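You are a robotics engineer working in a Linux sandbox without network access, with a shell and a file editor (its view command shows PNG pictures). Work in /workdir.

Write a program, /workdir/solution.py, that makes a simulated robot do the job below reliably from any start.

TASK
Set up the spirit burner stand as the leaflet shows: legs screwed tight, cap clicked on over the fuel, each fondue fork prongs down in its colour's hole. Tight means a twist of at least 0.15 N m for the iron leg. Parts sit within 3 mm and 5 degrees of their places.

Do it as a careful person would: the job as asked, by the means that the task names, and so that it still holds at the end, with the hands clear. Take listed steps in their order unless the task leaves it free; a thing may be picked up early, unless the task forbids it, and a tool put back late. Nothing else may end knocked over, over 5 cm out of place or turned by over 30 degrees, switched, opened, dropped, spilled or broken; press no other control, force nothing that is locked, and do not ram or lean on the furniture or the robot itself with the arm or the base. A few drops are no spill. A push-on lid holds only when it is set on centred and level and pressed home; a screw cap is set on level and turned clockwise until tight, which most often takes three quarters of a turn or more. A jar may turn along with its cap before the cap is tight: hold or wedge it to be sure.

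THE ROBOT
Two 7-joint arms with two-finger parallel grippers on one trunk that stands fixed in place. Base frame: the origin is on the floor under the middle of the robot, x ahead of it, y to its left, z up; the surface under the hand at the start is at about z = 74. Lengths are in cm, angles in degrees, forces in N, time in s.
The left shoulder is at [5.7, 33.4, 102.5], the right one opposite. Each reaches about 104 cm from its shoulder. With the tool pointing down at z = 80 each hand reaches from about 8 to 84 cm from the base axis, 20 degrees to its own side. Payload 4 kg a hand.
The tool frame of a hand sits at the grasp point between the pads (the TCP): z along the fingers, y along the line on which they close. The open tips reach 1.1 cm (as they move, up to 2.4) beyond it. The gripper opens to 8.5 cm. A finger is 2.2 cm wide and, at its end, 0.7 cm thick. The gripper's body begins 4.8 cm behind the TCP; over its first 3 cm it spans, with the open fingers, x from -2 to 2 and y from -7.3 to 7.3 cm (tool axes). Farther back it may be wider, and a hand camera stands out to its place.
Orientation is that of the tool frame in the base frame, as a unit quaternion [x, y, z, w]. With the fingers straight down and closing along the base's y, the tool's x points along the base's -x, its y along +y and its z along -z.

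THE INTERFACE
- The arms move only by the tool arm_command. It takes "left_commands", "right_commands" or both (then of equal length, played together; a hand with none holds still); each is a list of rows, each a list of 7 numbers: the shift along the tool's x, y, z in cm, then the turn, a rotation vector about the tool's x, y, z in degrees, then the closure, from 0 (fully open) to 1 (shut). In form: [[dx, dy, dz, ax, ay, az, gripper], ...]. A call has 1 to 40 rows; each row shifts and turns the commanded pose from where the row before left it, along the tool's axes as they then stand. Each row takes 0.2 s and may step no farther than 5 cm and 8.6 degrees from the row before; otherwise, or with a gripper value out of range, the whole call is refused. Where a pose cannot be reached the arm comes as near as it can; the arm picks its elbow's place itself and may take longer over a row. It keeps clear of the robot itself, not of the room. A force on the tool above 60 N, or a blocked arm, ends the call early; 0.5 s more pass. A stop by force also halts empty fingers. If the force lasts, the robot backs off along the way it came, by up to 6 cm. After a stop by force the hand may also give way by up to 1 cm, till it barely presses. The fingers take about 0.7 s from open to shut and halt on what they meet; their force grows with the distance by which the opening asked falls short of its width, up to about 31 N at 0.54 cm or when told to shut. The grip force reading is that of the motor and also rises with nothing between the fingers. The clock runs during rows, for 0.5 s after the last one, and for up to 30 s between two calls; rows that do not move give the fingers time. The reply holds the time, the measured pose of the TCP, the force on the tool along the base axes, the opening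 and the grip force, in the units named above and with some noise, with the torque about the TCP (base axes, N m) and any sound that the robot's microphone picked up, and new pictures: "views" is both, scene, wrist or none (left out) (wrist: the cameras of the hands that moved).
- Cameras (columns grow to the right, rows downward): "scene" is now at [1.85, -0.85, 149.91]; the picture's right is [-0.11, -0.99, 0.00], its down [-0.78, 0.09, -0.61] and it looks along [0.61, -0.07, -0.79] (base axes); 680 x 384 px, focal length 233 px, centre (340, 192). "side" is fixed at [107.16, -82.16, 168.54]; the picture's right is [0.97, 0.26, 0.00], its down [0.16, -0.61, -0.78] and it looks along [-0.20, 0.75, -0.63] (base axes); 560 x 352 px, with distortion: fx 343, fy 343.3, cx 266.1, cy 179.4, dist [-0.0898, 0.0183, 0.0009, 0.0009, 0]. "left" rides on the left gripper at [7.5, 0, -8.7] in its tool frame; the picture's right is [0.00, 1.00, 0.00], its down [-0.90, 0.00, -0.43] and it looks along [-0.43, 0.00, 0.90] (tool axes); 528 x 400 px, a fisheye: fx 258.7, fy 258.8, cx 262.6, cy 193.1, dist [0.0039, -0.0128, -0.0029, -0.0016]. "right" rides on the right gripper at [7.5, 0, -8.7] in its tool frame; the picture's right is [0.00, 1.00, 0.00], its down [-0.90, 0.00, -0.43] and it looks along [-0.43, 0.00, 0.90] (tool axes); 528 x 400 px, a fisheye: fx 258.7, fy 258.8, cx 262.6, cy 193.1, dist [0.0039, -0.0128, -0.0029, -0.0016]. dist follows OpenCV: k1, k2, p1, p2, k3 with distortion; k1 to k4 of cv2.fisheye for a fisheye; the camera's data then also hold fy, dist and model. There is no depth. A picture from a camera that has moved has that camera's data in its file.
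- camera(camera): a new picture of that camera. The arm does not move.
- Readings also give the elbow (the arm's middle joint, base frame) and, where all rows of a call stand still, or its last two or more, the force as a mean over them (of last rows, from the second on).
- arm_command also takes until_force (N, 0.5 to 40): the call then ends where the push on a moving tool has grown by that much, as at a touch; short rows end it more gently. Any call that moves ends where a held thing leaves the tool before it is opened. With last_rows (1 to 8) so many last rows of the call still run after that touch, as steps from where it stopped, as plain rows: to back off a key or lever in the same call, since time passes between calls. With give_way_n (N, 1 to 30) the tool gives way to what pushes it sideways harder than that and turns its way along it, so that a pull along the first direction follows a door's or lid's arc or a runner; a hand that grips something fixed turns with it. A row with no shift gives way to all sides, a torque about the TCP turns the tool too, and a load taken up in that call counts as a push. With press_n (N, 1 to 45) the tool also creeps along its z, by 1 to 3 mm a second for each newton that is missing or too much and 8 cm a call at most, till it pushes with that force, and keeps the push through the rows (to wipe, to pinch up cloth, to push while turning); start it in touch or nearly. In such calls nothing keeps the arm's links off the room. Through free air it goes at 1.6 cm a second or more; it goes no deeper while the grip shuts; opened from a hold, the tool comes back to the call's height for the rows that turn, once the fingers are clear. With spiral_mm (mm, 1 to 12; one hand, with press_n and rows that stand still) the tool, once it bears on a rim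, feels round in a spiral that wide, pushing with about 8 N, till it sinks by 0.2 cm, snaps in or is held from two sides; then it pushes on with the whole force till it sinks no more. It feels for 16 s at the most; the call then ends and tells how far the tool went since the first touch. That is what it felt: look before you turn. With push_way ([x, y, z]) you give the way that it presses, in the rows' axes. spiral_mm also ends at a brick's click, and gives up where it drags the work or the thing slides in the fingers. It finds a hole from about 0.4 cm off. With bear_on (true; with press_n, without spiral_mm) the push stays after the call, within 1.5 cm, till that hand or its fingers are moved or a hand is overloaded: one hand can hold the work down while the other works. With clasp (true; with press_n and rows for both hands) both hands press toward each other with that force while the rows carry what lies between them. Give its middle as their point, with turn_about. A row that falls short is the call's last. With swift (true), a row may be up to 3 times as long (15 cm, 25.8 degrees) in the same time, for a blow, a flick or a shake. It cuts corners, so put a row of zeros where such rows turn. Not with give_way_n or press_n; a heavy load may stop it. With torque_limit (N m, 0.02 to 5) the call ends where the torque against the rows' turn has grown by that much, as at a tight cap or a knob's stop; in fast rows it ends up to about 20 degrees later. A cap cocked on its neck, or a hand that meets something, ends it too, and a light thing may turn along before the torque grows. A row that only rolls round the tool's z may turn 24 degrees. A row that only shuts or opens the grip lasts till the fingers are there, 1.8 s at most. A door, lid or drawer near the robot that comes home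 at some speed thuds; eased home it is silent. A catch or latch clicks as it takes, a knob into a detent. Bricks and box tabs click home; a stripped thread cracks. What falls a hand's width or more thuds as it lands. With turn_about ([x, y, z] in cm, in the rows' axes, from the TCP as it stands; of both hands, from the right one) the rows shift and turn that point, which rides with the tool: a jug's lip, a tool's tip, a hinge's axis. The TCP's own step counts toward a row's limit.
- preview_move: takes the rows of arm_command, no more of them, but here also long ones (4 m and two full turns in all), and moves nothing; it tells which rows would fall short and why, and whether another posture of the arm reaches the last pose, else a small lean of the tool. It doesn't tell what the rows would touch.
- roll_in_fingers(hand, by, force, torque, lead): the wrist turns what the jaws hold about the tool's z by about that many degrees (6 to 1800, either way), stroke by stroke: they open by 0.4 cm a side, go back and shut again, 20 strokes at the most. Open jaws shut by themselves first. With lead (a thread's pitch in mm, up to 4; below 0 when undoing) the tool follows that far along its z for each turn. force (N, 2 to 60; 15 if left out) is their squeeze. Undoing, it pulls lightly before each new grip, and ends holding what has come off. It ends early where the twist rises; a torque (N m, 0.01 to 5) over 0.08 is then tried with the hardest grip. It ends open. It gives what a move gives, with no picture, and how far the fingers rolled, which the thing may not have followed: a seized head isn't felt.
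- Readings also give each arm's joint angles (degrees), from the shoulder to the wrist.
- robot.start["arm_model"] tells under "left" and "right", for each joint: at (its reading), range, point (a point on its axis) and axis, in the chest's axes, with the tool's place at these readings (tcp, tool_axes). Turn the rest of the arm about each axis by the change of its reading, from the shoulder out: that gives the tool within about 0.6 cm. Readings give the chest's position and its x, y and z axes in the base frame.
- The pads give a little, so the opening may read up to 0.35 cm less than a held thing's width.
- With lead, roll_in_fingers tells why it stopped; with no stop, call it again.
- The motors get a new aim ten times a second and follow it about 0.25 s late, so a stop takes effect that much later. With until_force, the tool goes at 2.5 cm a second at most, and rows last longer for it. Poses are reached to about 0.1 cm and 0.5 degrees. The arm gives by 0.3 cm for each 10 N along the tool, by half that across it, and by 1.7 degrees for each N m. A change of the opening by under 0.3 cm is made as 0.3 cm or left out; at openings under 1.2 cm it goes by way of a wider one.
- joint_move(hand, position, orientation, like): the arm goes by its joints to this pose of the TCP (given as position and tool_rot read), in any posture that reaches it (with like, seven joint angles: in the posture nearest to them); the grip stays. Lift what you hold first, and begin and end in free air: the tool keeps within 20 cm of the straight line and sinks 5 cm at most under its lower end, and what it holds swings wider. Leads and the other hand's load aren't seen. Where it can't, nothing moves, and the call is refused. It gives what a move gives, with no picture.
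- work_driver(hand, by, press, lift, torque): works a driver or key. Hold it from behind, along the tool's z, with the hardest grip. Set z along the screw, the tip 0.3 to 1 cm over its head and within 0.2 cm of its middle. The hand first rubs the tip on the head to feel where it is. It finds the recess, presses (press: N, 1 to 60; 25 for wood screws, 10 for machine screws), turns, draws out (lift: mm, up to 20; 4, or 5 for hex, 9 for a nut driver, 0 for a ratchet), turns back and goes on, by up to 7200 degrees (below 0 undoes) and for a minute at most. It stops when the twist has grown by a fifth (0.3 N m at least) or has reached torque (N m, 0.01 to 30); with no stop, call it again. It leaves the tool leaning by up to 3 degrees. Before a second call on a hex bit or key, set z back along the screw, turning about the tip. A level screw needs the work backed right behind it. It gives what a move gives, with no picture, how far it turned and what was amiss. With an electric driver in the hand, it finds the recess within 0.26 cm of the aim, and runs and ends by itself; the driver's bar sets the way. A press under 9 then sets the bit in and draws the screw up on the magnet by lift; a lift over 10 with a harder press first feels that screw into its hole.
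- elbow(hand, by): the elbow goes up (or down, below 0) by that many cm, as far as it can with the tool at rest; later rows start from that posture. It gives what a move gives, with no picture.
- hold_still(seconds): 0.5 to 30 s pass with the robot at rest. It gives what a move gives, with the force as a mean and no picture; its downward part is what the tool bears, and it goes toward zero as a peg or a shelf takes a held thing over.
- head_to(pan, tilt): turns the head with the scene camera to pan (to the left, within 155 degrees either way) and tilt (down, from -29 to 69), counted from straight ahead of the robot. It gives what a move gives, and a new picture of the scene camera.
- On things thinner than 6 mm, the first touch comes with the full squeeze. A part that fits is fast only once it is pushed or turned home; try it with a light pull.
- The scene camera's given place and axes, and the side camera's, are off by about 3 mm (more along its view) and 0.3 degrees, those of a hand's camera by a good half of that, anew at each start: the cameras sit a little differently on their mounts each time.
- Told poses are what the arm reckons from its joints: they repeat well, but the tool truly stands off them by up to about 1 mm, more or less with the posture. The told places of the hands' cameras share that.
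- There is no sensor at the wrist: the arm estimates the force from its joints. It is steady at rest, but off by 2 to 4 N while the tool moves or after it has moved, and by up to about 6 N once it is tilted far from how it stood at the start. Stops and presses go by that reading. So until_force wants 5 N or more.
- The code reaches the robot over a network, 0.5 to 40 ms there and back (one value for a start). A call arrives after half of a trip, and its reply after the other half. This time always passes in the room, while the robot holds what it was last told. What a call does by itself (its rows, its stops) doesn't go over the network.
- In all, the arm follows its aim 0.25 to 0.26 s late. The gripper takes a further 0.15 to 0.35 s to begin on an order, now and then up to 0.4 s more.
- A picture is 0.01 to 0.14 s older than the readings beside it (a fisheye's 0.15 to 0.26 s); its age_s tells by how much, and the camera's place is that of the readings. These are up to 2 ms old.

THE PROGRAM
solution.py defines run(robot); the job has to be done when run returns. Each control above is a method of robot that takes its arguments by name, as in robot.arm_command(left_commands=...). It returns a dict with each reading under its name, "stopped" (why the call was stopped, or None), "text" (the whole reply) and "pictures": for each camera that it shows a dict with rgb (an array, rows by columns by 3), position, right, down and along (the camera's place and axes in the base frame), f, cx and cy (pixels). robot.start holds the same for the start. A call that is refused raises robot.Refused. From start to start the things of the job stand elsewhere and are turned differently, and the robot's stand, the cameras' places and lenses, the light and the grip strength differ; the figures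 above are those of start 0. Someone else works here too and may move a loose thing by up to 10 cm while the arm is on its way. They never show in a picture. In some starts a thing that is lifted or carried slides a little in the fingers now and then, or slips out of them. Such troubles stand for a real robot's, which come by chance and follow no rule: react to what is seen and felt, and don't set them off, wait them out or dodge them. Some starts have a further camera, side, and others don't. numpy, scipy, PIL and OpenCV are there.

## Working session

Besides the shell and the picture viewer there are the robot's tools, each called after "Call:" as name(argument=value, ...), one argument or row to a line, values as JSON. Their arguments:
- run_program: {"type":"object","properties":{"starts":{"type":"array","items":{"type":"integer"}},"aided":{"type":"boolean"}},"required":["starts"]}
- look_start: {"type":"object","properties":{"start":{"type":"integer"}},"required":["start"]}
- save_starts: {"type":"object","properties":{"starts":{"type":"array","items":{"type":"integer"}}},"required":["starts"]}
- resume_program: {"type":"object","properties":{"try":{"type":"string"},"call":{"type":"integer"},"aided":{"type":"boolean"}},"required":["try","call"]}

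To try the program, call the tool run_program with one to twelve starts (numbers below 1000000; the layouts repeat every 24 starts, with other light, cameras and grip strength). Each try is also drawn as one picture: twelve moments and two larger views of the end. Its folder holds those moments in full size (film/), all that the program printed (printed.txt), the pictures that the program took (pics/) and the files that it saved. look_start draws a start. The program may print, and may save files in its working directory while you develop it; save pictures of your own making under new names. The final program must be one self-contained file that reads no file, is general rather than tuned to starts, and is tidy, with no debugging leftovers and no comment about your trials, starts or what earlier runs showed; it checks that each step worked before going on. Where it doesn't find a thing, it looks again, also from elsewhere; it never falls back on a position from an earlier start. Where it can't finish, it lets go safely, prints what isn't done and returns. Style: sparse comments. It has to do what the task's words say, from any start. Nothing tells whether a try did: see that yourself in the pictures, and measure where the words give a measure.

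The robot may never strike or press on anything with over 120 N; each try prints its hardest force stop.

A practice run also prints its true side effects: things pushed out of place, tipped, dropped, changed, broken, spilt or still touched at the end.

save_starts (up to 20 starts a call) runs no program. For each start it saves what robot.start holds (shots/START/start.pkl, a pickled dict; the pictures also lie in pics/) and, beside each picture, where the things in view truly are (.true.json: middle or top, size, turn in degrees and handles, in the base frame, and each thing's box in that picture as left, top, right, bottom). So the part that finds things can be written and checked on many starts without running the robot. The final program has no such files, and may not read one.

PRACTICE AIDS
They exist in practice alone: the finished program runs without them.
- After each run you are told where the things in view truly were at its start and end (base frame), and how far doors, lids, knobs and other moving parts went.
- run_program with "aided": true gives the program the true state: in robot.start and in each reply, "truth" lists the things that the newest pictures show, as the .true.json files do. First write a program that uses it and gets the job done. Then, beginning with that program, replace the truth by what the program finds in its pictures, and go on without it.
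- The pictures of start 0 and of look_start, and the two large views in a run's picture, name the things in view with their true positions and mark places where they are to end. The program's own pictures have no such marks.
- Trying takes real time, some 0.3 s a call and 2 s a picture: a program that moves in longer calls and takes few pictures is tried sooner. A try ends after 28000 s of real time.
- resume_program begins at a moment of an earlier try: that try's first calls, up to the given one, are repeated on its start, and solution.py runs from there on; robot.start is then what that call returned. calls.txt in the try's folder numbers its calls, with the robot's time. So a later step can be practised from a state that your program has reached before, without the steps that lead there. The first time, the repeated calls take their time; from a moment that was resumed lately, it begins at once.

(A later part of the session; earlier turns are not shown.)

```bash
cd /workdir; cat src/f_plan.py src/g_arm.py
```

```text
SWIVELS = (-30, -5, -55, -80, 20)
TRUNK = (Solid([-25, -17, 0], [9, 17, 165]), drum(7, 0, 109, (6, 33.3)), drum(7, 0, 109, (6, -33.3)))
PALM = np.array([(0, y, -6.8, 2.3) for y in (-1, 1)]
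                + [(x, y, -10.4, 3.3) for x in (-2.7, 1.3) for y in (-1.6, 1.6)]
                + [(x, 0, -10.4, 2.9) for x in (5.5, 8)]
                + [(x, y, -15.2, 3.5) for x in (2, 5) for y in (-2.2, 2.2)]
                + [(0, 0, -15, 5), (0, 0, -19.5, 5.2), (0, 0, -24, 5.5)])
ROUGH_HAND = np.array([(0, 0, -3, 6.5), (2, 0, -12, 9), (0, 0, -22, 7)])


def hand_spheres(opening, load=None):
    """Rows of x, y, z and radius in the tool frame: both fingers, the palm and what is held."""
    half, tip = opening / 2, finger_tip(opening)
    finger = np.array([(x, half + 0.38, tip - z, 0.38) for x in (-0.85, 0, 0.85) for z in (0.28, 1.4, 2.7)]
                      + [(0, half + 0.8, tip - 1.7, 0.7), (0, half + 0.9, tip - 3.1, 0.8),
                         (-0.8, half + 1, tip - 4.8, 1.3), (0.8, half + 1, tip - 4.8, 1.3),
                         (0, half + 2, tip - 5.2, 1.5), (0, half / 2 + 3.3, -6.3, 2.1)])
    held = np.zeros((0, 4)) if load is None else np.c_[load.in_tool @ load.part.skin, 0 * load.part.skin[:, 0]]
    return np.concatenate([finger, finger * [1, -1, 1, 1], PALM, held])


def carried(spheres, p, R):
    return p[..., None, :] + spheres[:, :3] @ np.swapaxes(R, -1, -2)


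class Load:
    def __init__(self, part, in_tool, hold):
        self.part, self.in_tool, self.hold, self.fast = part, in_tool, hold, False
        self.gripped = in_tool

    @property
    def slide(self):
        return norm(self.in_tool @ self.part.pivot - self.gripped @ self.part.pivot)


class Planner:
    """Finds postures and ways for one arm among the things and past the other arm."""

    def __init__(self, hand, chain, world):
        self.chain, self.world = chain, world
        side = 1 if hand == "left" else -1
        self.parked = self.like(Pose([34, 56 * side, 107], tool_axes(100 * side)), vec(0, 0, -30, 0, 0, 90, 0))

    def pose(self, q):
        _, _, p, R = self.chain.forward(q[None])
        return Pose(p[0], R[0])

    def like(self, pose, q):
        """The joint angles for a pose in the same posture as q."""
        return self.chain.inverse(pose.p[None], pose.R[None], q[2], q[5] < 0)[0][0]

    def links(self, q):
        """Spheres along the upper arm, forearm and hand, and the tool's pose."""
        joints, _, p, R = self.chain.forward(q)
        shoulder, elbow, wrist = (joints[:, None, j] for j in (1, 3, 5))
        upper = shoulder + (elbow - shoulder) * vec(0.3, 0.55, 0.8, 1)[:, None]
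        fore = elbow + (wrist - elbow) * vec(0.25, 0.5, 0.75, 1)[:, None]
        radii = np.r_[8, 8, 8, 8.5, 7, 7, 7, 7.5, ROUGH_HAND[:, 3]]
        return np.concatenate([upper, fore, carried(ROUGH_HAND, p, R)], 1), radii, p, R

    def arm_room(self, q, others):
        points, radii, p, R = self.links(q)
        gap = self.world.room(points[:, 2:8], radii[2:8])
        for solid in TRUNK:
            gap = np.minimum(gap, (solid.distance(HERE, points[:, 5:]) - radii[5:]).min(1))
        gap = np.minimum(gap, (points[:, :8, 2] - radii[:8]).min(1) - TABLE - 4)
        own = norm(points[:, 8:, None] - points[:, None, :2]) - radii[8:, None] - radii[:2]
        other = norm(points[:, :, None] - others[:, :3]) - radii[:, None] - others[:, 3]
        return np.min([gap, own.min((1, 2)), other.min((1, 2)) - 1], 0), p, R

    def hand_room(self, p, R, spheres, skip, most=4.0):
        points = carried(spheres, p, R)
        return self.world.room(points, spheres[:, 3], skip, most), (points[..., 2] - spheres[:, 3]).min(-1) - TABLE

    def postures(self, runs, hands, others, near, skip=()):
        """The cost and the first joint angles of the best posture that lasts through each run of poses.

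        Hands gives, for each pose of a run, the hand's spheres and the room that they need.
        """
        p, R = (np.array([[getattr(pose, key) for pose in run] for run in runs]) for key in "pR")
        cost, best = np.full(len(runs), np.inf), np.zeros((len(runs), 7))
        span = norm(p + R @ self.chain.wrist_in_tool - self.chain.points[1])
        live = np.flatnonzero(((span > 25) & (span < 72.7)).all(1))
        tight = np.zeros(len(runs))
        for i, (spheres, need) in enumerate(hands):
            gap, height = self.hand_room(p[live, i], R[live, i], spheres, skip)
            tight[live] = np.maximum(tight[live], 0.6 / (0.3 + np.maximum(gap - need, 0)))
            live = live[(gap >= need) & (height > -0.05)]
        for swivel, flip in itertools.product(SWIVELS if len(live) else (), (False, True)):
            q, exact = self.chain.inverse(p[live].reshape(-1, 3), R[live].reshape(-1, 3, 3), swivel, flip)
            q, exact = q.reshape(len(live), -1, 7), exact.reshape(len(live), -1).all(1)
            margin, bend = self.chain.margin(q).min((1, 2)), np.abs(q[..., 5]).min(1)
            good = np.flatnonzero(exact & (margin > 3) & (bend > 12) & (np.ptp(q, axis=1).max(1) < 45))
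            if not len(good):
                continue
            gap = self.arm_room(q[good].reshape(-1, 7), others)[0].reshape(len(good), -1).min(1)
            price = (12 / margin[good] + 12 / bend[good] + abs(swivel + 30) / 60 + 0.4 * flip + tight[live[good]]
                     + joint_distance(q[good, 0], near) / 200 + np.where(gap > 0.5, 1 / (0.5 + np.abs(gap)), np.inf))
            better = price < cost[live[good]]
            cost[live[good[better]]], best[live[good[better]]] = price[better], q[good[better], 0]
        return cost, best


class Roadmap:
    """Ways between two postures, through postures around them; each link is checked when first needed."""

    def __init__(self, planner, start, goal, opening, load, others):
        self.planner, self.spheres, self.load, self.others = planner, hand_spheres(opening, load), load, others
        self.nodes, self.known = np.array([start, goal]), {}
        self.at_ends, self.ends = self.measures(self.nodes)
        self.wanted = vec(10, 1, 3 if load else 9, self.at_ends[:, 3].min() - 6)

    def measures(self, q):
        """The hand's and the arm's room, the height over the table and how level the load is; the tool's place."""
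        arm_gap, p, R = self.planner.arm_room(q, self.others)
        gap, height = self.planner.hand_room(p, R, self.spheres, [self.load.part] if self.load else [], 10.0)
        lean = np.zeros(len(q))
        if self.load and isinstance(self.load.part, (Round, Ring, Pot)):
            lean = np.degrees(np.arccos(np.clip((R @ self.load.in_tool.z)[:, 2], -1, 1)))
        return np.c_[gap, arm_gap, height, -lean], p

    def room(self, q):
        """The hand's room in each posture, 0 in a bad one; less is asked near the ends."""
        found, p = self.measures(q)
        ramps = self.at_ends + vec(-0.3, -0.3, -0.3, 99) + vec(0.12, 0.05, 0.3, 0) * norm(p[:, None] - self.ends)[..., None]
        enough = found >= np.minimum(self.wanted, ramps.min(1))
        return np.where(enough[:, 0], 10, found[:, 0]) * enough[:, 1:].all(1)

    def add(self, p, R, swivel, flip):
        chain = self.planner.chain
        q, exact = chain.inverse(p, R, swivel, flip)
        q = q[exact & (chain.margin(q).min(1) > 3) & (np.abs(q[:, 5]) > 8) & (np.abs(p[:, 1]) < 64)]
        self.nodes = np.r_[self.nodes, q[self.room(q) > 1] if len(q) else q]

    def add_exits(self, q):
        """Postures above one, and back along its fingers."""
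        pose = self.planner.pose(q)
        p = np.array([pose.back(back).p + up * UP for back in (0, 6, 12) for up in (0, 4, 9, 15, 22, 30)][1:])
        self.add(p, np.broadcast_to(pose.R, (len(p), 3, 3)), q[2], q[5] < 0)

    def scatter(self, count, rng):
        """Postures above and around the straight way between the ends."""
        start, goal = self.nodes[:2]
        a, b = self.planner.pose(start), self.planner.pose(goal)
        part, turned = np.clip(rng.uniform(-0.3, 1.3, count) + rng.normal(0, 0.15, (2, count)), 0, 1)
        wild = (rng.random(count) < 0.6) * rng.random(count)
        p = a.p + part[:, None] * (b.p - a.p) + wild[:, None] * rng.normal(0, 14, (count, 3)) * [1, 1, 0]
        p[:, 2] = np.minimum(p[:, 2] + 34 * rng.random(count) ** 2, 122)
        R = np.where((rng.random(count) < 0.5)[:, None, None],
                     a.R @ Rotation.from_rotvec(turned[:, None] * a.twist_to(b), degrees=True).as_matrix(),
                     self.planner.chain.forward(start + turned[:, None] * (goal - start))[3])
        R = Rotation.from_rotvec((wild ** 2 * rng.uniform(-4, 4, count))[:, None] * UP).as_matrix() @ R
        swivel = start[2] + part * (goal[2] - start[2]) + wild * rng.normal(0, 25, count)
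        self.add(p, R, swivel, np.where(rng.random(count) < part, goal[5], start[5]) < 0)

    def shortest(self, least):
        """The corners of the shortest way with that much room, or None."""
        length = joint_distance(self.nodes[:, None], self.nodes)
        length = 12 + length + length ** 2 / 300
        length[:, self.room(self.nodes) < least] = np.inf
        for (i, j), room in self.known.items():
            length[i, j] = length[j, i] = length[i, j] if room >= least else np.inf
        for _ in range(60):
            before = dijkstra(length, indices=1, return_predecessors=True)[1]
            if before[0] < 0:
                break
            way = [0]
            while way[-1] != 1:
                way.append(before[way[-1]])
            for i, j in zip(way, way[1:]):
                if (i, j) not in self.known:
                    self.known[i, j] = self.room(joint_line(*self.nodes[[i, j]])).min()
                if self.known[i, j] < least:
                    length[i, j] = length[j, i] = np.inf
                    near = joint_distance(self.nodes[:, None], self.nodes[[i, j]]) < 25
                    length[np.ix_(near[:, 0], near[:, 1])] += 5
                    length[np.ix_(near[:, 1], near[:, 0])] += 5
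                    break
            else:
                return self.nodes[way]
        return None

    def tightened(self, way, least):
        for i in [*range(1, len(way) - 1)] * 2:
            direct = joint_line(way[i - 1], way[i + 1])
            pull = direct[np.argmin(joint_distance(direct, way[i]))] - way[i]
            for corner in way[i] + vec(0.7, 0.45, 0.2)[:, None] * pull:
                if self.room(np.r_[joint_line(way[i - 1], corner), joint_line(corner, way[i + 1])]).min() >= least:
                    way[i] = corner
                    break
        return way

    def stops(self, way):
        """Postures along the way, the closer together the less room there is: a long swing strays."""
        found = []
        for q in map(joint_line, way, way[1:]):
            stride = 6 + 5 * np.clip((self.measures(q)[0][:, :3] + [0, 6, 0]).min(1), 0, 10)
            done = np.r_[0, np.cumsum(joint_distance(q[0], q[1]) / stride[1:])]
            parts = np.interp(np.linspace(0, done[-1], int(done[-1]) + 2)[1:], done, np.linspace(0, 1, len(q)))
            found += list(q[0] + parts[:, None] * (q[-1] - q[0]))
        return found

    def route(self, rng, planned=()):
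        """The postures to pass through, those planned if they still serve; none if no way is found."""
        way = [self.nodes[0], *planned]
        if planned and self.room(np.concatenate(list(map(joint_line, way, way[1:])))).min() > 1.2:
            return planned
        self.add_exits(self.nodes[0])
        self.add_exits(self.nodes[1])
        for least, count in ((4, 100), (4, 200), (3, 200), (2, 200), (2, 200), (1.5, 300), (1.2, 300)):
            self.scatter(count, rng)
            way = self.shortest(least)
            if way is not None:
                return self.stops(self.tightened(way, least))
        return []


def joint_distance(a, b):
    return norm((a - b) * [1, 1, 0.6, 0.8, 0.5, 0.6, 0.35])


def joint_line(a, b):
    return np.linspace(a, b, int(joint_distance(a, b) / 1.5) + 3)


class Slipped(Failed):
    pass


class Link:
    """The robot, with its newest readings."""

    def __init__(self, robot):
        self.robot, self.readings, self.sounds = robot, dict(robot.start), []

    def call(self, control, **arguments):
        try:
            reply = getattr(self.robot, control)(**arguments)
        except self.robot.Refused as refusal:
            raise Failed(f"{control} was refused: {refusal}") from None
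        self.readings.update(reply)
        if reply.get("heard"):
            self.sounds.append(str(reply["heard"]))
        return reply


GRIPPER_EDGES = np.concatenate([
    segment(np.multiply(a, mirror), np.multiply(b, mirror), np.multiply(out, mirror), DARK, norm(np.subtract(a, b)) / 5.5)
    for mirror in ((1, 1, 1), (1, -1, 1))
    for a, b, out in (((0.7, -4.26, 1.04), (-0.4, -4.26, 1.04), Y), ((-1.01, -4.26, 0.16), (-1.02, -4.26, -2.05), Y),
                      ((0.86, -5.48, -0.26), (0.78, -5.54, -1.92), -Y), ((1.27, -7.28, -4.52), (1.23, -7.09, -6.33), -Y),
                      ((1.93, -2.75, -5.18), (1.97, -2.27, -5.74), Y), ((1.92, -3.51, -6.04), (1.9, -2.88, -6.79), -Y),
                      ((-1.08, -6.04, -5.06), (-1.1, -5.87, -6.39), Y), ((1.36, -1.31, -5.07), (1.36, -0.79, -5.07), UP),
                      ((1.35, -0.53, -5.12), (1.39, -0.13, -5.25), UP))])


class Arm:
    def __init__(self, hand, link, world):
        start = link.readings
        chest = Pose(start["chest position"], np.array(start["chest axes"]).T)
        self.hand, self.link, self.world = hand, link, world
        self.planner = Planner(hand, Kinematics(start["arm_model"][hand], chest), world)
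        self.other, self.load = None, None
        self.closure = 1 - min(self.opening / 8.5, 1)
        self.mount, self.own_views = MOUNT, []
        self.rng = np.random.default_rng(1)

    def read(self, name):
        return np.array(self.link.readings[f"{self.hand}_{name}"], float)

    @property
    def pose(self):
        return Pose(self.read("position"), Rotation.from_quat(self.read("tool_rot")).as_matrix())

    @property
    def joints(self):
        return self.read("joint angles")

    @property
    def opening(self):
        return float(self.read("opening"))

    @property
    def is_parked(self):
        return joint_distance(self.joints, self.planner.parked) < 15

    def spheres(self, joints=None):
        points, radii, _, _ = self.planner.links((self.joints if joints is None else joints)[None])
        return np.c_[points[0], radii]

    def call(self, control, **arguments):
        reply = self.link.call(control, **arguments)
        if self.load and not self.load.fast:
            part = self.load.part
            if self.opening < 0.6 * self.load.hold.width - 0.1:
                self.load, part.sure = None, False
                raise Slipped(f"the {part.name} slipped out of the fingers")
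            part.pose = self.pose @ self.load.in_tool
        return reply

    def rows(self, rows, **options):
        rows = [[*map(float, row), float(self.closure)] for row in rows]
        for first in range(0, len(rows), 40):
            reply = self.call("arm_command", **{f"{self.hand}_commands": rows[first:first + 40]}, **options)
            if reply["stopped"]:
                break
        return reply

    def line(self, goal, step=2.0, **options):
        """Moves straight; tells whether it was stopped on the way."""
        start = self.pose
        twist, shift = start.twist_to(goal), goal.p - start.p
        count = int(max(norm(shift) / step, norm(twist) / 6)) + 1
        rows = [[*start.toward(goal, i / count).R.T @ shift / count, *twist / count] for i in range(count)]
        return bool(self.rows(rows, **options)["stopped"])

    def settle(self, goal):
        """Works off what the last move left over; tells whether the tool bears on something."""
        free = self.read("force")
        for _ in range(4):
            if norm(goal.p - self.pose.p) < 0.025 and norm(self.pose.twist_to(goal)) < 0.15:
                break
            self.line(goal)
            if norm(self.read("force") - free) > 9:
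                return True
        return False

    def grip(self, opening):
        self.closure = float(np.clip(1 - opening / 8.5, 0, 1))
        self.rows(np.zeros((2, 6)))

    def release(self, opening):
        self.load = None
        self.grip(opening)

    def travel(self, goal, planned=()):
        """Goes to these joint angles by a free way; where a swing fails, by another."""
        for attempt in range(4):
            if joint_distance(self.joints, goal) < 0.3:
                return
            way = Roadmap(self.planner, self.joints, goal, self.opening, self.load, self.other.spheres()).route(self.rng, planned)
            planned = ()
            try:
                if not way:
                    raise Failed(f"the {self.hand} arm finds no free way")
                for stop in way:
                    for q in np.linspace(self.joints, stop, attempt + 2)[1:]:
                        self.swing(q)
                return
            except Failed as trouble:
                if isinstance(trouble, Slipped) or attempt == 3:
                    raise

    def swing(self, q):
        pose = self.planner.pose(q)
        reply = self.call("joint_move", hand=self.hand, position=pose.p.tolist(), like=q.tolist(),
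                          orientation=Rotation.from_matrix(pose.R).as_quat().tolist())
        if reply["stopped"]:
            raise Failed(f"the {self.hand} arm was stopped: {reply['stopped']}")

    def park(self):
        if not self.is_parked:
            self.travel(self.planner.parked)

    def look(self):
        self.call("hold_still", seconds=0.5)
        picture = self.call("camera", camera=self.hand)["pictures"][self.hand]
        if self.opening > 8.45 and len(self.own_views) < 8:
            self.calibrate(picture)
        return View(picture, self.mount, self.opening)

    def calibrate(self, picture):
        """Finds how the camera sits on the hand from the open gripper's outline."""
        view = View(picture)
        view.pose = MOUNT
        self.own_views.append(view)
        slack = [0.25, 0.25, 0.3, 0.2, 0.2, 0.2]
        fit = Fit(self.own_views, lambda eye: GRIPPER_EDGES, HERE, slack, (18, 10, 5, 3, 2), HERE)
        if fit.score > 0.5:
            self.mount = fit.pose.inverse() @ MOUNT
```

```bash
cd /workdir; cat src/h_sight.py src/i_choice.py
```

```text
BALL = unit(box_edges([-1, -1, -1], [1, 1, 1], 3))
WIDE, NARROW = (20, 12, 7, 4, 2.5), (6, 3.5, 2.5, 2)
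ASLANT = vec(0, 0, 0.7, 6, 6, 0)


def best_of(fits):
    return max(fits, key=lambda fit: fit.score * min(1, fit.count / 90))


class Sight:
    """Keeps the world's poses in line with the pictures."""

    def __init__(self, world, arms=()):
        self.world, self.arms = world, arms

    def painted(self, view, skip=()):
        """The view's paints, with the arms and the things not skipped blanked out."""
        view = copy.copy(view)
        view.free = view.free.copy()
        for arm in self.arms:
            if view.tool is None or norm(arm.pose.p - view.tool.p) > 5:
                for *centre, radius in arm.spheres():
                    if (centre - view.pose.p) @ view.pose.z > radius + 3:
                        view.hide(centre + radius * BALL, 1)
        for thing in self.world.known(skip):
            self.blank(view, thing)
        points = lattice(np.arange(28, 92, 1.5), np.arange(-57, 58, 1.5), [TABLE])
        points = points[self.world.room(points[:, None], 0.0, [self.world.leaflet]) > 1]
        pixels = view.project(points)
        near = view.sees(pixels) & (norm(points - view.pose.p) < 1.6 * (view.pose.p[2] - TABLE))
        colours = view.sample(view.rgb, pixels)[near]
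        return Painted(view, np.median(colours if len(colours) > 20 else view.rgb[view.free > 0], 0))

    def blank(self, view, thing):
        solids = {self.world.board: [Board.block], self.world.rest: []}.get(thing, thing.solids)
        if thing is self.world.leaflet:
            solids = [Leaflet.sheet, Solid([-19.5, -21, 0], [0, 21, 0.3])]
        for solid in solids:
            points = thing.pose @ solid.skin()
            points = points[unit(points - view.pose.p) @ view.pose.z > 0.25]
            if len(points) > 2:
                view.hide(points, 0)

    def matches(self, thing, painted, low, high, count, least):
        view, found = painted.view, [match for look in thing.looks for match in painted.search(look, low, high, count)]
        poses = [level for score, pose in sorted(found, key=lambda match: -match[0]) if score > least
                 for level in self.levels(thing, thing.turned_right(pose, view), view.pose.p)]
        twins = [other for other in self.world.known([thing]) if type(other) is type(thing) is Leg]
        return [pose for pose in poses if not any(leg.is_at(pose) for leg in twins)]

    def levels(self, thing, pose, eye):
        """A pose found as if on the table, raised along the line of sight where it may lie on something."""
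        sight = eye - pose @ thing.pivot
        for base in (self.world.board, self.world.rest):
            if base.pose is not None and isinstance(thing, Part):
                plate = base.solids[0]
                raised = pose + sight * 2 * plate.half[2] / sight[2]
                overlap = [(plate.half - np.abs((base.pose @ plate.frame).inverse() @ level @ thing.skin))[:, :2].min(1).max()
                           for level in (pose, raised)]
                if max(overlap) > 0:
                    return [raised] if min(overlap) > 2 else [pose, raised]
        return [pose]

    def find_table(self, view):
        """Bounds the table top by the stretch in which most is wood, along x and along y."""
        world, painted = self.world, self.painted(view)
        xs, ys = (np.arange(world.low[i], world.high[i]) for i in (0, 1))
        wood = view.sample(painted.map("wood"), view.project(lattice(xs, ys, [TABLE]))).reshape(len(ys), len(xs))
        for i, places, share in ((0, xs, wood[np.abs(ys) < 45].mean(0)), (1, ys, wood[:, np.abs(xs - 60) < 30].mean(1))):
            total = np.cumsum(share - 0.3)
            last = np.argmax(total - np.minimum.accumulate(total))
            world.low[i], world.high[i] = places[np.argmin(total[:last + 1])], places[last]

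    def survey(self, view, wanted=None, least=0.55):
        """Looks for the loose things in a wide view; those that are not where they were become unsure."""
        world = self.world
        order = [world.leaflet, world.board, world.pot, world.ring, world.rest, *world.forks,
                 world.cup, world.tin, world.cap, *world.legs]
        loose = [thing for thing in order if thing.home is None and thing in (wanted or order)]
        painted = self.painted(view, loose)
        for thing in sorted(loose, key=lambda thing: not thing.sure):
            if thing.pose is not None and painted.near(thing.look_for(thing.pose), thing.pose) > 0.42:
                self.blank(painted.view, thing)
                continue
            high = np.minimum(world.high - 2, [thing.farthest, 90])
            poses = [pose for pose in self.matches(thing, painted, world.low + 2, high, 4, least)
                     if not any(thing.alike(pose, other) for other in thing.refuted)]
            if thing.sure:
                thing.sure, thing.hints = False, poses[:2]
            elif poses:
                world.put(thing, poses[0])
                self.blank(painted.view, thing)

    def fit(self, thing, views, pose, slack, reaches, frame=None, skip=()):
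        return Fit(views, thing.outline, pose, slack, reaches, frame or Pose(pose @ thing.pivot),
                   lambda points, eye: self.world.in_sight(points, eye, [thing, *skip]),
                   0.7 if isinstance(thing, Fork) and not slack[2] else 0.2)

    def refined(self, thing, view, pose, slack, reaches):
        fit = self.fit(thing, [view], pose, slack, reaches)
        known = thing.sure and thing.is_at(fit.pose)
        pose = thing.turned_right(fit.pose, view) if isinstance(thing, Ring) and not known else fit.pose
        return self.fit(thing, [view], pose, slack, NARROW)

    def gap(self, part, pose):
        return self.world.room((pose @ part.skin)[None], 0.0, [part])[0]

    def askew(self, part, view, pose):
        """Poses in which a part may lie aslant on something beside this one."""
        if self.gap(part, pose) > 1.5:
            return []
        point = pose @ part.pivot
        ray = (view.pose.p - point) / (view.pose.p - point)[2]
        return [pose.about(point, turn(heading(way), tilt)) + ray * rise
                for way, tilt in ((0, 0), *((way, 14) for way in range(0, 360, 60))) for rise in (-1, 0, 1)]

    def tumbled(self, leg, view, reach):
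        """Poses in which a leg may lean on something, going by the brass and iron that show."""
        painted = self.painted(view, [leg, *(part for part in self.world.parts if isinstance(part, (Round, Ring)))])
        look, middle, eye, found = Leg.looks[0], leg.centre[:2], view.pose.p, []
        for _, spot in painted.search(Leg.glint, middle - reach, middle + reach):
            ray = unit(spot.p - eye)
            level = unit(np.cross(ray, UP + 0.01))
            sides = np.array([turn(ray, degrees) @ level for degrees in range(0, 360, 6)])
            for slope, height in itertools.product(heading(np.arange(-60, 61, 12)), TABLE + np.arange(1.5, 9)):
                axes = slope[0] * np.cross(ray, sides) + slope[1] * ray
                R = np.stack([np.cross(sides, axes), sides, axes], -1)
                feet = eye + ray * (height - eye[2]) / ray[2] - Leg.collar * axes
                score = painted.agreement(look.keys + look.patches, feet, R)
                found.append((score.max(), Pose(feet[np.argmax(score)], R[np.argmax(score)])))
        return [pose for score, pose in sorted(found, key=lambda match: -match[0])[:20] if score > 0.4]

    def lying_on(self, part, view, best, guess, reach):
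        """The fit of a part that rests aslant on something, if that is plainly better than the best level one."""
        places = [best.pose] if best.score > 0.5 else [guess] if part.is_at(guess) else [guess, part.pose]
        starts = [start for place in places for start in self.askew(part, view, place)]
        starts += self.tumbled(part, view, reach) if isinstance(part, Leg) else []
        fits = [self.refined(part, view, pose, part.slack + ASLANT, WIDE[1:]) for pose in starts]
        fits = [fit for fit in fits if fit.score > 0.65 and fit.matched > 1.2 * best.matched
                and (fit.pose @ part.skin)[:, 2].min() > TABLE - 0.4]
        return max(fits, key=lambda fit: fit.matched, default=best)

    def flattened(self, part, view, best):
        """The level fit in place of a slanting one, unless it is plainly worse."""
        pose, eye = part.levelled(part.nearest(best.pose)), view.pose.p
        if between(pose.z, best.pose.z) < 0.5:
            return best
        best = self.refined(part, view, part.nearest(best.pose), part.slack, NARROW)
        point, height = pose @ part.pivot, (part.look_for(pose).stance @ part.pivot)[2]
        pose = pose + (eye - point) * (height - point[2]) / (eye - point)[2]
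        level = best_of([self.refined(part, view, start, part.slack, WIDE[1:]) for start in self.levels(part, pose, eye)])
        return level if level.matched > 0.86 * best.matched else best

    def leaning(self, fork, view):
        """The best fit of a fork that leans on the rim of its hole."""
        rim = Pose(self.world.board.pose @ Board.holes[fork.colour])
        upright = Pose(rim.p - 5 * UP, align(fork.pose.z, UP) @ fork.pose.R)
        starts = [upright.about(rim.p, turn(np.cross(UP, way), 4)) + 0.25 * way for way in heading(np.arange(0, 360, 45))]
        return best_of([self.fit(fork, [view], start, [0.08, 0.08, 0.05, 3, 3, 8], WIDE[1:], rim) for start in starts])

    def nearby(self, thing, view, reach):
        """The best fit at the known place or, failing that, within reach of it."""
        slack = thing.slack + ASLANT / 2 * (between(thing.pose.z, thing.levelled(thing.pose).z) > 2)
        best = self.refined(thing, view, thing.pose, slack, NARROW if thing.sure else WIDE)
        starts = [thing.pose]
        if best.score < (0.7 if thing.sure else 0.9) and reach:
            middle = (thing.pose @ thing.pivot)[:2]
            starts = self.matches(thing, self.painted(view, [thing]), middle - reach, middle + reach, 1, 0.3)[:4] or starts
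            best = best_of([best, *(self.refined(thing, view, pose, thing.slack, WIDE) for pose in starts)])
        if best.score < 0.5 and not thing.sure:
            best = best_of([best, *(self.refined(thing, view, thing.pose + shift, thing.slack, WIDE[1:])
                                    for shift in 1.2 * heading(np.arange(0, 360, 60)))])
        if not reach or not isinstance(thing, Part):
            return best
        if best.score < 0.7 or isinstance(thing, Leg) and self.gap(thing, best.pose) < -0.5:
            best = self.lying_on(thing, view, best, starts[0], reach)
        return self.flattened(thing, view, best)

    def locate(self, thing, view, reach=13):
        """Finds a thing near its known place in a hand's view; tells whether it did."""
        fit = self.leaning(thing, view) if isinstance(thing, Fork) and thing.stands else self.nearby(thing, view, reach)
        fitted = [leg for leg in self.world.legs if leg.home and leg is not thing and isinstance(thing, Leg)]
        if fit.score < 0.5 or fit.count < 45 or any(leg.is_at(fit.pose) for leg in fitted):
            return False
        self.world.put(thing, thing.nearest(fit.pose))
        thing.sure = True
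        return True


HOVER, LIFT = 8.0, 4.0
HANDY = vec(54, 0, TABLE)


def distinct(poses):
    """The different poses, and which of them each given one is."""
    keys = np.round([np.r_[pose.p * 5, pose.R.ravel() * 20] + 0.317 for pose in poses])
    _, first, which = np.unique(keys, axis=0, return_index=True, return_inverse=True)
    return [poses[i] for i in first], which.ravel()


def aimed_at(point, distance, yaw, tilt):
    """The tool pose whose camera sees the point from that far."""
    R = tool_axes(yaw, tilt)
    return Pose(point - R @ (MOUNT @ (distance * unit([0, -0.1, 1]))), R)


class Transfer:
    """An arm, its hold and grip on the part, the goal, the postures above both ends and a way between them."""
    drop, way = 0.0, ()

    def __init__(self, cost, arm, hold, grip, goal, above_part, above_goal):
        self.cost, self.arm, self.hold, self.grip, self.goal = cost, arm, hold, grip, goal
        self.above_part, self.above_goal = above_part, above_goal


class Goal:
    """Poses for a part, the height from which it is lowered there, and whether the hand twirls it."""

    def __init__(self, poses, rise=LIFT, twirl=False, costs=0.0):
        self.poses, self.rise, self.twirl, self.costs = poses, rise, twirl, np.reshape(costs, (-1, 1))


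class Chooser:
    """Chooses arms, grips, viewpoints and free spots."""

    def __init__(self, world, arms):
        self.world, self.arms = world, arms

    def rate(self, arm, poses, grips, run, hands, skip, near):
        tools, which = distinct([pose @ grip for pose in poses for grip in grips])
        others = arm.other.spheres(arm.other.planner.parked)
        cost, joints = arm.planner.postures([run(tool) for tool in tools], hands, others, near, skip)
        return cost[which].reshape(len(poses), -1), joints[which].reshape(len(poses), -1, 7)

    def skipped(self, part):
        if part is self.world.board:
            return [Board.plate, Board.seat]
        return [part, self.world.rest] if isinstance(part, Fork) else [part]

    def grip_costs(self, part, hold):
        """Grips like those that have failed cost more."""
        return hold.costs + [sum(norm(grip.twist_to(bad)) < 25 for bad in part.spoilt) ** 2 / 2 for grip in hold.grips]

    def picks(self, arm, part, poses, hold):
        """The cost of taking the part from each pose by each grip, and the posture above it."""
        jaws = hand_spheres(hold.gape)
        cost, joints = self.rate(arm, poses, hold.grips, lambda tool: [tool.back(HOVER), tool.back(3), tool, tool + LIFT * UP],
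                                 [(jaws, 0.8), *[(jaws, 0.2)] * 3], self.skipped(part), arm.joints)
        return cost + self.grip_costs(part, hold), joints

    def puts(self, arm, part, goal, hold, grips, near):
        """The cost of setting the part down in each pose by each grip, and the posture above it."""
        jaws = low = hand_spheres(min(hold.width + part.play, hold.gape))
        if goal.twirl:
            low = np.concatenate([np.c_[jaws[:, :3] @ turn(UP, a), jaws[:, 3]] for a in range(0, 360, 30)])
        cost, joints = self.rate(arm, goal.poses, grips, lambda tool: [tool + goal.rise * UP, tool, tool.back(HOVER - 2)],
                                 [(jaws, 0.6), (low, 0.15), (jaws, 0.3)], [part], near)
        return cost + goal.costs, joints

    def transfer(self, part, goal, fine):
        """The best way to take the part to the goal, or None."""
        plans = []
        for arm, hold in itertools.product(self.arms, part.holds(part.pose, fine)):
            (first,), (starts,) = self.picks(arm, part, [part.pose], hold)
            first = first + 0.7 * (not arm.other.is_parked)
            good = [i for i in np.argsort(first)[:max(24, 1500 // len(goal.poses))] if np.isfinite(first[i])]
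            if not good:
                continue
            second, ends = self.puts(arm, part, goal, hold, [hold.grips[i] for i in good], starts[good[0]])
            total = first[good] + second + joint_distance(starts[good], ends) / 120 + 2 * (starts[good, 5] * ends[..., 5] < 0)
            plans += [Transfer(total[i, j], arm, hold, hold.grips[good[j]], goal.poses[i], starts[good[j]], ends[i, j])
                      for i, j in np.argwhere(np.isfinite(total))]
        for _ in range(4):
            if not plans:
                break
            plan = min(plans, key=lambda plan: plan.cost)
            arm = plan.arm
            lifted = arm.planner.like(part.pose @ plan.grip + LIFT * UP, plan.above_part)
            plan.way = Roadmap(arm.planner, lifted, plan.above_goal, plan.hold.width, Load(part, plan.grip.inverse(), plan.hold),
                               arm.other.spheres(arm.other.planner.parked)).route(arm.rng)
            if plan.way:
                return plan
            plans = [other for other in plans if other.arm is not arm or 50 < joint_distance(other.above_part, plan.above_part)
                     + joint_distance(other.above_goal, plan.above_goal)]
        return None

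    def onward(self, part, poses, goal):
        """The cost of going on from each pose to the goal; with no goal, that of a fine hold alone."""
        level = [lying(pose.p, bearing(pose.z)) if pose.z[2] < 0.7 else pose for pose in poses]
        (hold,), totals = part.holds(level[0], True), []
        for arm in self.arms:
            ends = self.puts(arm, part, goal, hold, hold.grips, arm.planner.parked)[0].min(0) if goal else 0
            totals.append((self.picks(arm, part, level, hold)[0] + ends).min(1))
        return np.min(totals, 0)

    def spots(self, part, stances, keep_out=None):
        """Sets of free poses on the table, the handiest first."""
        world = self.world
        spots = lattice(np.arange(34, 78, 3.0), np.arange(-45, 46, 3.0), [TABLE])
        spots = spots[world.room(spots[:, None] + UP, 0.0, [part]) >= 4]
        rank = norm((spots - HANDY) * [1.5, 1, 1]) + 0.5 * norm(spots - part.centre)
        while len(spots) and np.isfinite(rank.min()):
            spot = spots[np.argmin(rank)]
            rank[np.argmin(rank)] = np.inf
            poses = stances(spot)
            points = np.array([pose @ part.skin for pose in poses])
            free = world.room(points, 0.0, [part]) > 2.5
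            free &= ((points[..., :2] > world.low + 3) & (points[..., :2] < world.high - 6)).all((1, 2))
            if keep_out is not None:
                free &= keep_out(points) > 2.5
            if free.any():
                rank[norm(spots - spot) < 5] = np.inf
                yield [pose for pose, good in zip(poses, free) if good]

    def staging(self, part, stances, fine, goal=None, keep_out=None):
        """The best way to take the part to a free spot from which the goal is in reach, or None."""
        if not any(np.isfinite(self.picks(arm, part, [part.pose], hold)[0]).any()
                   for arm in self.arms for hold in part.holds(part.pose, fine)):
            return None
        found = []
        for poses in itertools.islice(self.spots(part, stances, keep_out), 30):
            costs = self.onward(part, poses, goal)
            good = np.flatnonzero(np.isfinite(costs))
            plan = self.transfer(part, Goal([poses[i] for i in good], costs=costs[good]), fine) if len(good) else None
            found += [plan] if plan else []
            if len(found) == 3:
                break
        return min(found, key=lambda plan: plan.cost, default=None)

    def way_down(self, arm):
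        """A way to lay the held part on a free spot, as low as the fingers allow, or None."""
        part, hold, grip = arm.load.part, arm.load.hold, arm.load.in_tool.inverse()
        spots = list(itertools.islice(self.spots(part, lambda spot: part.laid(spot) + part.stood(spot)), 15))
        for drop, poses in itertools.product((0, 0.6, 1.2), spots):
            costs, ends = self.puts(arm, part, Goal([pose + drop * UP for pose in poses]), hold, [grip], arm.joints)
            if np.isfinite(costs.min()):
                plan = Transfer(costs.min(), arm, hold, grip, poses[np.argmin(costs)], None, ends[np.argmin(costs), 0])
                plan.drop = drop
                return plan
        return None

    def stretch(self, board_pose):
        """How far an arm must stretch to turn a leg on the farthest stud."""
        wrists = board_pose @ Board.studs + 45 * UP
        return np.min([norm(wrists - arm.planner.chain.points[1]) for arm in self.arms], 0).max()

    def board_sweep(self, shift):
        """A measure of how near sets of points are to the board's way."""
        poses = [self.world.board.pose + part * shift for part in np.linspace(0, 1, 9)]
        return lambda points: np.min([Board.plate.distance(pose, points * [1, 1, 0] + (TABLE + 1) * UP).min(-1)
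                                      for pose in poses], 0)

    def board_shift(self):
        """The handiest shift that brings all studs within reach, and the parts in its way."""
        world, options = self.world, []
        loose = [thing for thing in world.known([world.board]) if thing.home is None]
        for length, way in itertools.product(range(2, 25), range(100, 261, 10)):
            shift = length * heading(way)
            edge = (world.board.pose + shift) @ world.board.skin
            if self.stretch(world.board.pose + shift) < 71 and (edge[:, :2] > world.low + 1).all():
                gap = self.board_sweep(shift)
                hit = [thing for thing in loose if gap(thing.pose @ thing.skin) < 1.2]
                if all(isinstance(thing, Part) for thing in hit):
                    options.append((length + 8 * len(hit), shift, hit))
        if not options:
            raise Failed("there is no room to bring the board nearer")
        return min(options, key=lambda option: option[0])[1:]

    def drag(self, shift):
        """The best way to take the board by its seat and slide it."""
        board, options = self.world.board, []
        (hold,) = board.holds(board.pose, False)
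        jaws = hand_spheres(hold.gape)
        for arm in self.arms:
            (costs,), (joints,) = self.rate(
                arm, [board.pose], hold.grips, lambda tool: [tool.back(HOVER), tool, tool + shift, tool.back(HOVER) + shift],
                [(jaws, 0.5)] * 4, self.skipped(board), arm.joints)
            costs = costs + self.grip_costs(board, hold)
            best = np.argmin(costs)
            options.append(Transfer(costs[best], arm, hold, hold.grips[best], board.pose + shift, joints[best], None))
        plan = min(options, key=lambda option: option.cost)
        if not np.isfinite(plan.cost):
            raise Failed("no hand reaches the board")
        return plan

    def viewpoint(self, thing, used):
        """An arm and a posture for a close look at the thing, away from the eyes used before."""
        point = thing.pose @ thing.pivot
        tools = [aimed_at(point, 19 + 0.6 * thing.radius, yaw, tilt) for yaw in range(0, 360, 30) for tilt in (-25, -5, 15, 35)]
        eyes = np.array([tool @ MOUNT.p for tool in tools])
        skin = thing.pose @ thing.skin[::max(1, len(thing.skin) // 30)] + 0.3 * UP
        costs = np.array([abs(between(eye - point, UP) - thing.slant) / 20
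                          + 5 * (1 - self.world.in_sight(skin, eye, [thing]).mean())
                          + sum(4 * np.exp(-norm(eye - other) / 8) for other in used) for eye in eyes])
        return self.best_posture(tools, costs)

    def best_posture(self, tools, costs):
        options = []
        for arm in self.arms:
            (cost,), (joints,) = self.rate(arm, [HERE], tools, lambda tool: [tool], [(hand_spheres(8.5), 2.5)], (), arm.joints)
            cost = cost + costs + 0.7 * (not arm.other.is_parked)
            options.append((cost.min(), arm, joints[np.argmin(cost)]))
        cost, arm, joints = min(options, key=lambda option: option[0])
        return (arm, joints) if np.isfinite(cost) else (None, None)
```

```bash
cd /workdir; cat src/j_finder.py src/k_handler.py
```

```text
class Finder:
    """Moves the head and the hands so as to see things."""

    def __init__(self, link, world, arms, sight, chooser):
        self.link, self.world, self.arms, self.sight, self.chooser = link, world, arms, sight, chooser

    def head_view(self, pan=0, tilt=52):
        for arm in self.arms:
            arm.park()
        self.link.call("head_to", pan=pan, tilt=tilt)
        return View(self.link.call("camera", camera="scene")["pictures"]["scene"])

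    def view_from(self, arm, joints):
        arm.other.park()
        if arm.opening < 8.45:
            arm.grip(8.5)
        arm.travel(joints)
        return arm.look()

    def inspect(self, thing, looks=2, reach=13):
        """Looks at the thing's place from close by; tells whether it is there."""
        used = []
        for _ in range(looks):
            arm, joints = self.chooser.viewpoint(thing, used)
            if arm is None:
                break
            view = self.view_from(arm, joints)
            used.append(view.pose.p)
            if self.sight.locate(thing, view, reach):
                return True
        return False

    def wide_views(self):
        """Views of the table, first by the head and then by the hands."""
        for pan, tilt in ((0, 52), (25, 48), (-25, 48)):
            yield self.head_view(pan, tilt)
        for x, y in ((50, 42), (78, 38), (78, 0), (52, 0), (50, -42), (78, -38)):
            tools = [aimed_at(vec(x, y, TABLE), 42, yaw, tilt) for yaw in range(0, 360, 30) for tilt in (-25, -5, 15)]
            arm, joints = self.chooser.best_posture(tools, [between(tool.R @ MOUNT.z, -UP) / 15 for tool in tools])
            if arm is not None:
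                yield self.view_from(arm, joints)

    def confirm(self, thing):
        """Checks the thing's supposed places one after the other."""
        guesses = ([thing.pose] if thing.pose is not None else []) + thing.hints
        thing.hints = []
        for guess in guesses:
            self.world.put(thing, guess)
            if self.inspect(thing):
                return True
            thing.refuted.append(guess)
        thing.pose = None
        return False

    def find(self, thing):
        if thing.sure or self.confirm(thing):
            return
        for least in (0.55, 0.4):
            thing.refuted = []
            for view in self.wide_views():
                self.sight.survey(view, [thing], least)
                if self.confirm(thing):
                    return
        raise Failed(f"the {thing.name} is nowhere to be seen")

    def refresh(self):
        """Looks over the table, and closely at whatever is not where it was."""
        self.sight.survey(self.head_view())
        unsure = [thing for thing in self.world.known() if not thing.sure and thing.outline]
        for thing in sorted(unsure, key=lambda thing: thing.centre[1]):
            self.confirm(thing)


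class Handler:
    """Picks parts up, carries them and sets them down."""

    def __init__(self, world, sight, chooser):
        self.world, self.sight, self.chooser = world, sight, chooser

    def reach_for(self, part, plan):
        """Brings the open fingers around the part, looking on the way."""
        arm = plan.arm
        arm.other.park()
        arm.grip(plan.hold.gape)
        arm.travel(plan.above_part)
        planned, jaws = part.pose @ plan.grip, hand_spheres(plan.hold.gape)
        for distance in (3.5, 0.0, None):
            if not self.sight.locate(part, arm.look(), 0 if distance is None else 13) and distance is not None:
                part.sure = False
                raise Failed(f"the {part.name} is not where it was")
            tool = part.pose @ plan.grip
            room = arm.planner.hand_room(tool.p[None], tool.R[None], jaws, self.chooser.skipped(part))[0][0]
            if norm(tool.p - planned.p) > 0.4 + 0.4 * (distance or 0) or norm(tool.twist_to(planned)) > 8 or room < 0:
                raise Failed(f"the {part.name} has moved")
            planned = tool
            if distance is not None and arm.line(tool.back(distance), 0.8, until_force=9):
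                part.sure = False
                raise Failed(f"the fingers met something at the {part.name}")
        arm.settle(planned)

    def grasp(self, part, plan):
        arm = plan.arm
        part.spoilt.append(plan.grip)
        self.reach_for(part, plan)
        arm.grip(0)
        if abs(arm.opening - plan.hold.width) > 0.4 or arm.opening < 0.25:
            part.sure = False
            raise Failed(f"the fingers missed the {part.name}")
        part.spoilt.pop()

    def take(self, part, plan):
        self.grasp(part, plan)
        plan.arm.load = Load(part, plan.grip.inverse(), plan.hold)

    def pick(self, part, plan):
        arm = plan.arm
        self.take(part, plan)
        arm.line(arm.pose + LIFT * UP, 1.0)
        view = arm.look()
        self.check_load(arm, view)
        if isinstance(part, Ring):
            # Its holes show best now, with the lit table behind them.
            turned = self.sight.fit(part, [view], part.pose, [0.03, 0.03, 0, 0, 0, 3], NARROW)
            arm.load.in_tool = arm.pose.inverse() @ turned.pose

    def check_load(self, arm, view):
        """Measures how the part lies in the fingers, where it slides mostly downward, a fork lengthwise."""
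        load = arm.load
        part, before, across = load.part, view.tool @ load.in_tool, view.tool.R[:, 1]
        level = unit(np.cross(across, -UP))
        axes = before.R if isinstance(part, Fork) else np.c_[level, across, np.cross(level, across)]
        pads = Pose(view.tool.back(0.8 - finger_tip(arm.opening)).p, axes)
        before = part.trued(before, view, pads)
        fit = self.sight.fit(part, [view], before, part.steady, NARROW, pads)
        for drop in (0, 0.8, 1.6, -0.8, -1.6) if fit.score < 0.85 else ():
            slid = self.sight.fit(part, [view], before + drop * pads.z, part.sliding, WIDE, pads)
            fit = slid if slid.score > fit.score + 0.12 else fit
            if fit.score > 0.7:
                break
        seen = part.trued(fit.pose if fit.score > 0.4 else before, view, pads)
        wrong_way = isinstance(part, Fork) and part.is_reversed(seen, view)
        load.in_tool = view.tool.inverse() @ (part.spun(seen) if wrong_way else seen)
        part.pose = arm.pose @ load.in_tool
        if wrong_way:
            raise Failed(f"the {part.name} is held the wrong way round")

    def bring_to(self, arm, pose):
        """Moves the held part straight to this pose, stopping at a touch."""
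        return arm.line(pose @ arm.load.in_tool.inverse(), 1.0, until_force=9)

    def lower(self, arm, pose, entry):
        """Lowers the held part till it bears on something; returns how far above the pose that is."""
        tool, above = pose @ arm.load.in_tool.inverse(), (entry + 0.3) * UP
        if not (self.bring_to(arm, pose + above) or arm.settle(tool + above)):
            arm.line(tool + -0.6 * UP, 0.14, until_force=6)
        return arm.load.part.pose.p[2] - pose.p[2]

    def feel(self, arm):
        """Feels round for the seat; tells whether the part sank in or is held from two sides."""
        down = arm.pose.R.T @ -UP
        reply = arm.rows(np.zeros((8, 6)), press_n=7, spiral_mm=3, push_way=down.tolist())
        return "held from two sides" in reply["text"]

    def let_go(self, arm):
        load = arm.load
        arm.release(min(load.hold.width + load.part.play, load.hold.gape))
        arm.line(arm.pose.back(HOVER - 2), 1.5)

    def set_down(self, plan):
        arm, part = plan.arm, plan.arm.load.part
        arm.travel(plan.above_goal, plan.way)
        self.check_load(arm, arm.look())
        if self.lower(arm, plan.goal + plan.drop * UP, 0.3) > 0.8:
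            raise Failed(f"the {part.name} met something on the way down")
        self.let_go(arm)
        part.pose = plan.goal
        part.sure = self.sight.locate(part, arm.look())

    def move(self, part, plan):
        """Takes the part to a place on the table."""
        self.pick(part, plan)
        self.set_down(plan)

    def put_aside(self, arm):
        """Lays the held part on a free spot or, failing that, on whatever is under it."""
        part = arm.load.part
        arm.line(arm.pose + 5 * UP, 1.0, until_force=12)
        plan = self.chooser.way_down(arm)
        try:
            if plan:
                self.set_down(plan)
        finally:
            if arm.load:
                part.sure = False
                arm.line(Pose(at_height(arm.pose.p, TABLE), arm.pose.R), 0.4, until_force=6)
                self.let_go(arm)

    def drag(self, plan):
        arm, board = plan.arm, self.world.board
        shift = plan.goal.p - board.pose.p
        self.grasp(board, plan)
        start = arm.pose
        arm.line(start + shift, 0.5, until_force=25)
        self.world.put(board, board.pose + (arm.pose.p - start.p) * [1, 1, 0])
        arm.grip(plan.hold.gape)
        arm.line(arm.pose.back(HOVER), 1.5)
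        board.sure = False
        self.sight.locate(board, arm.look())
```

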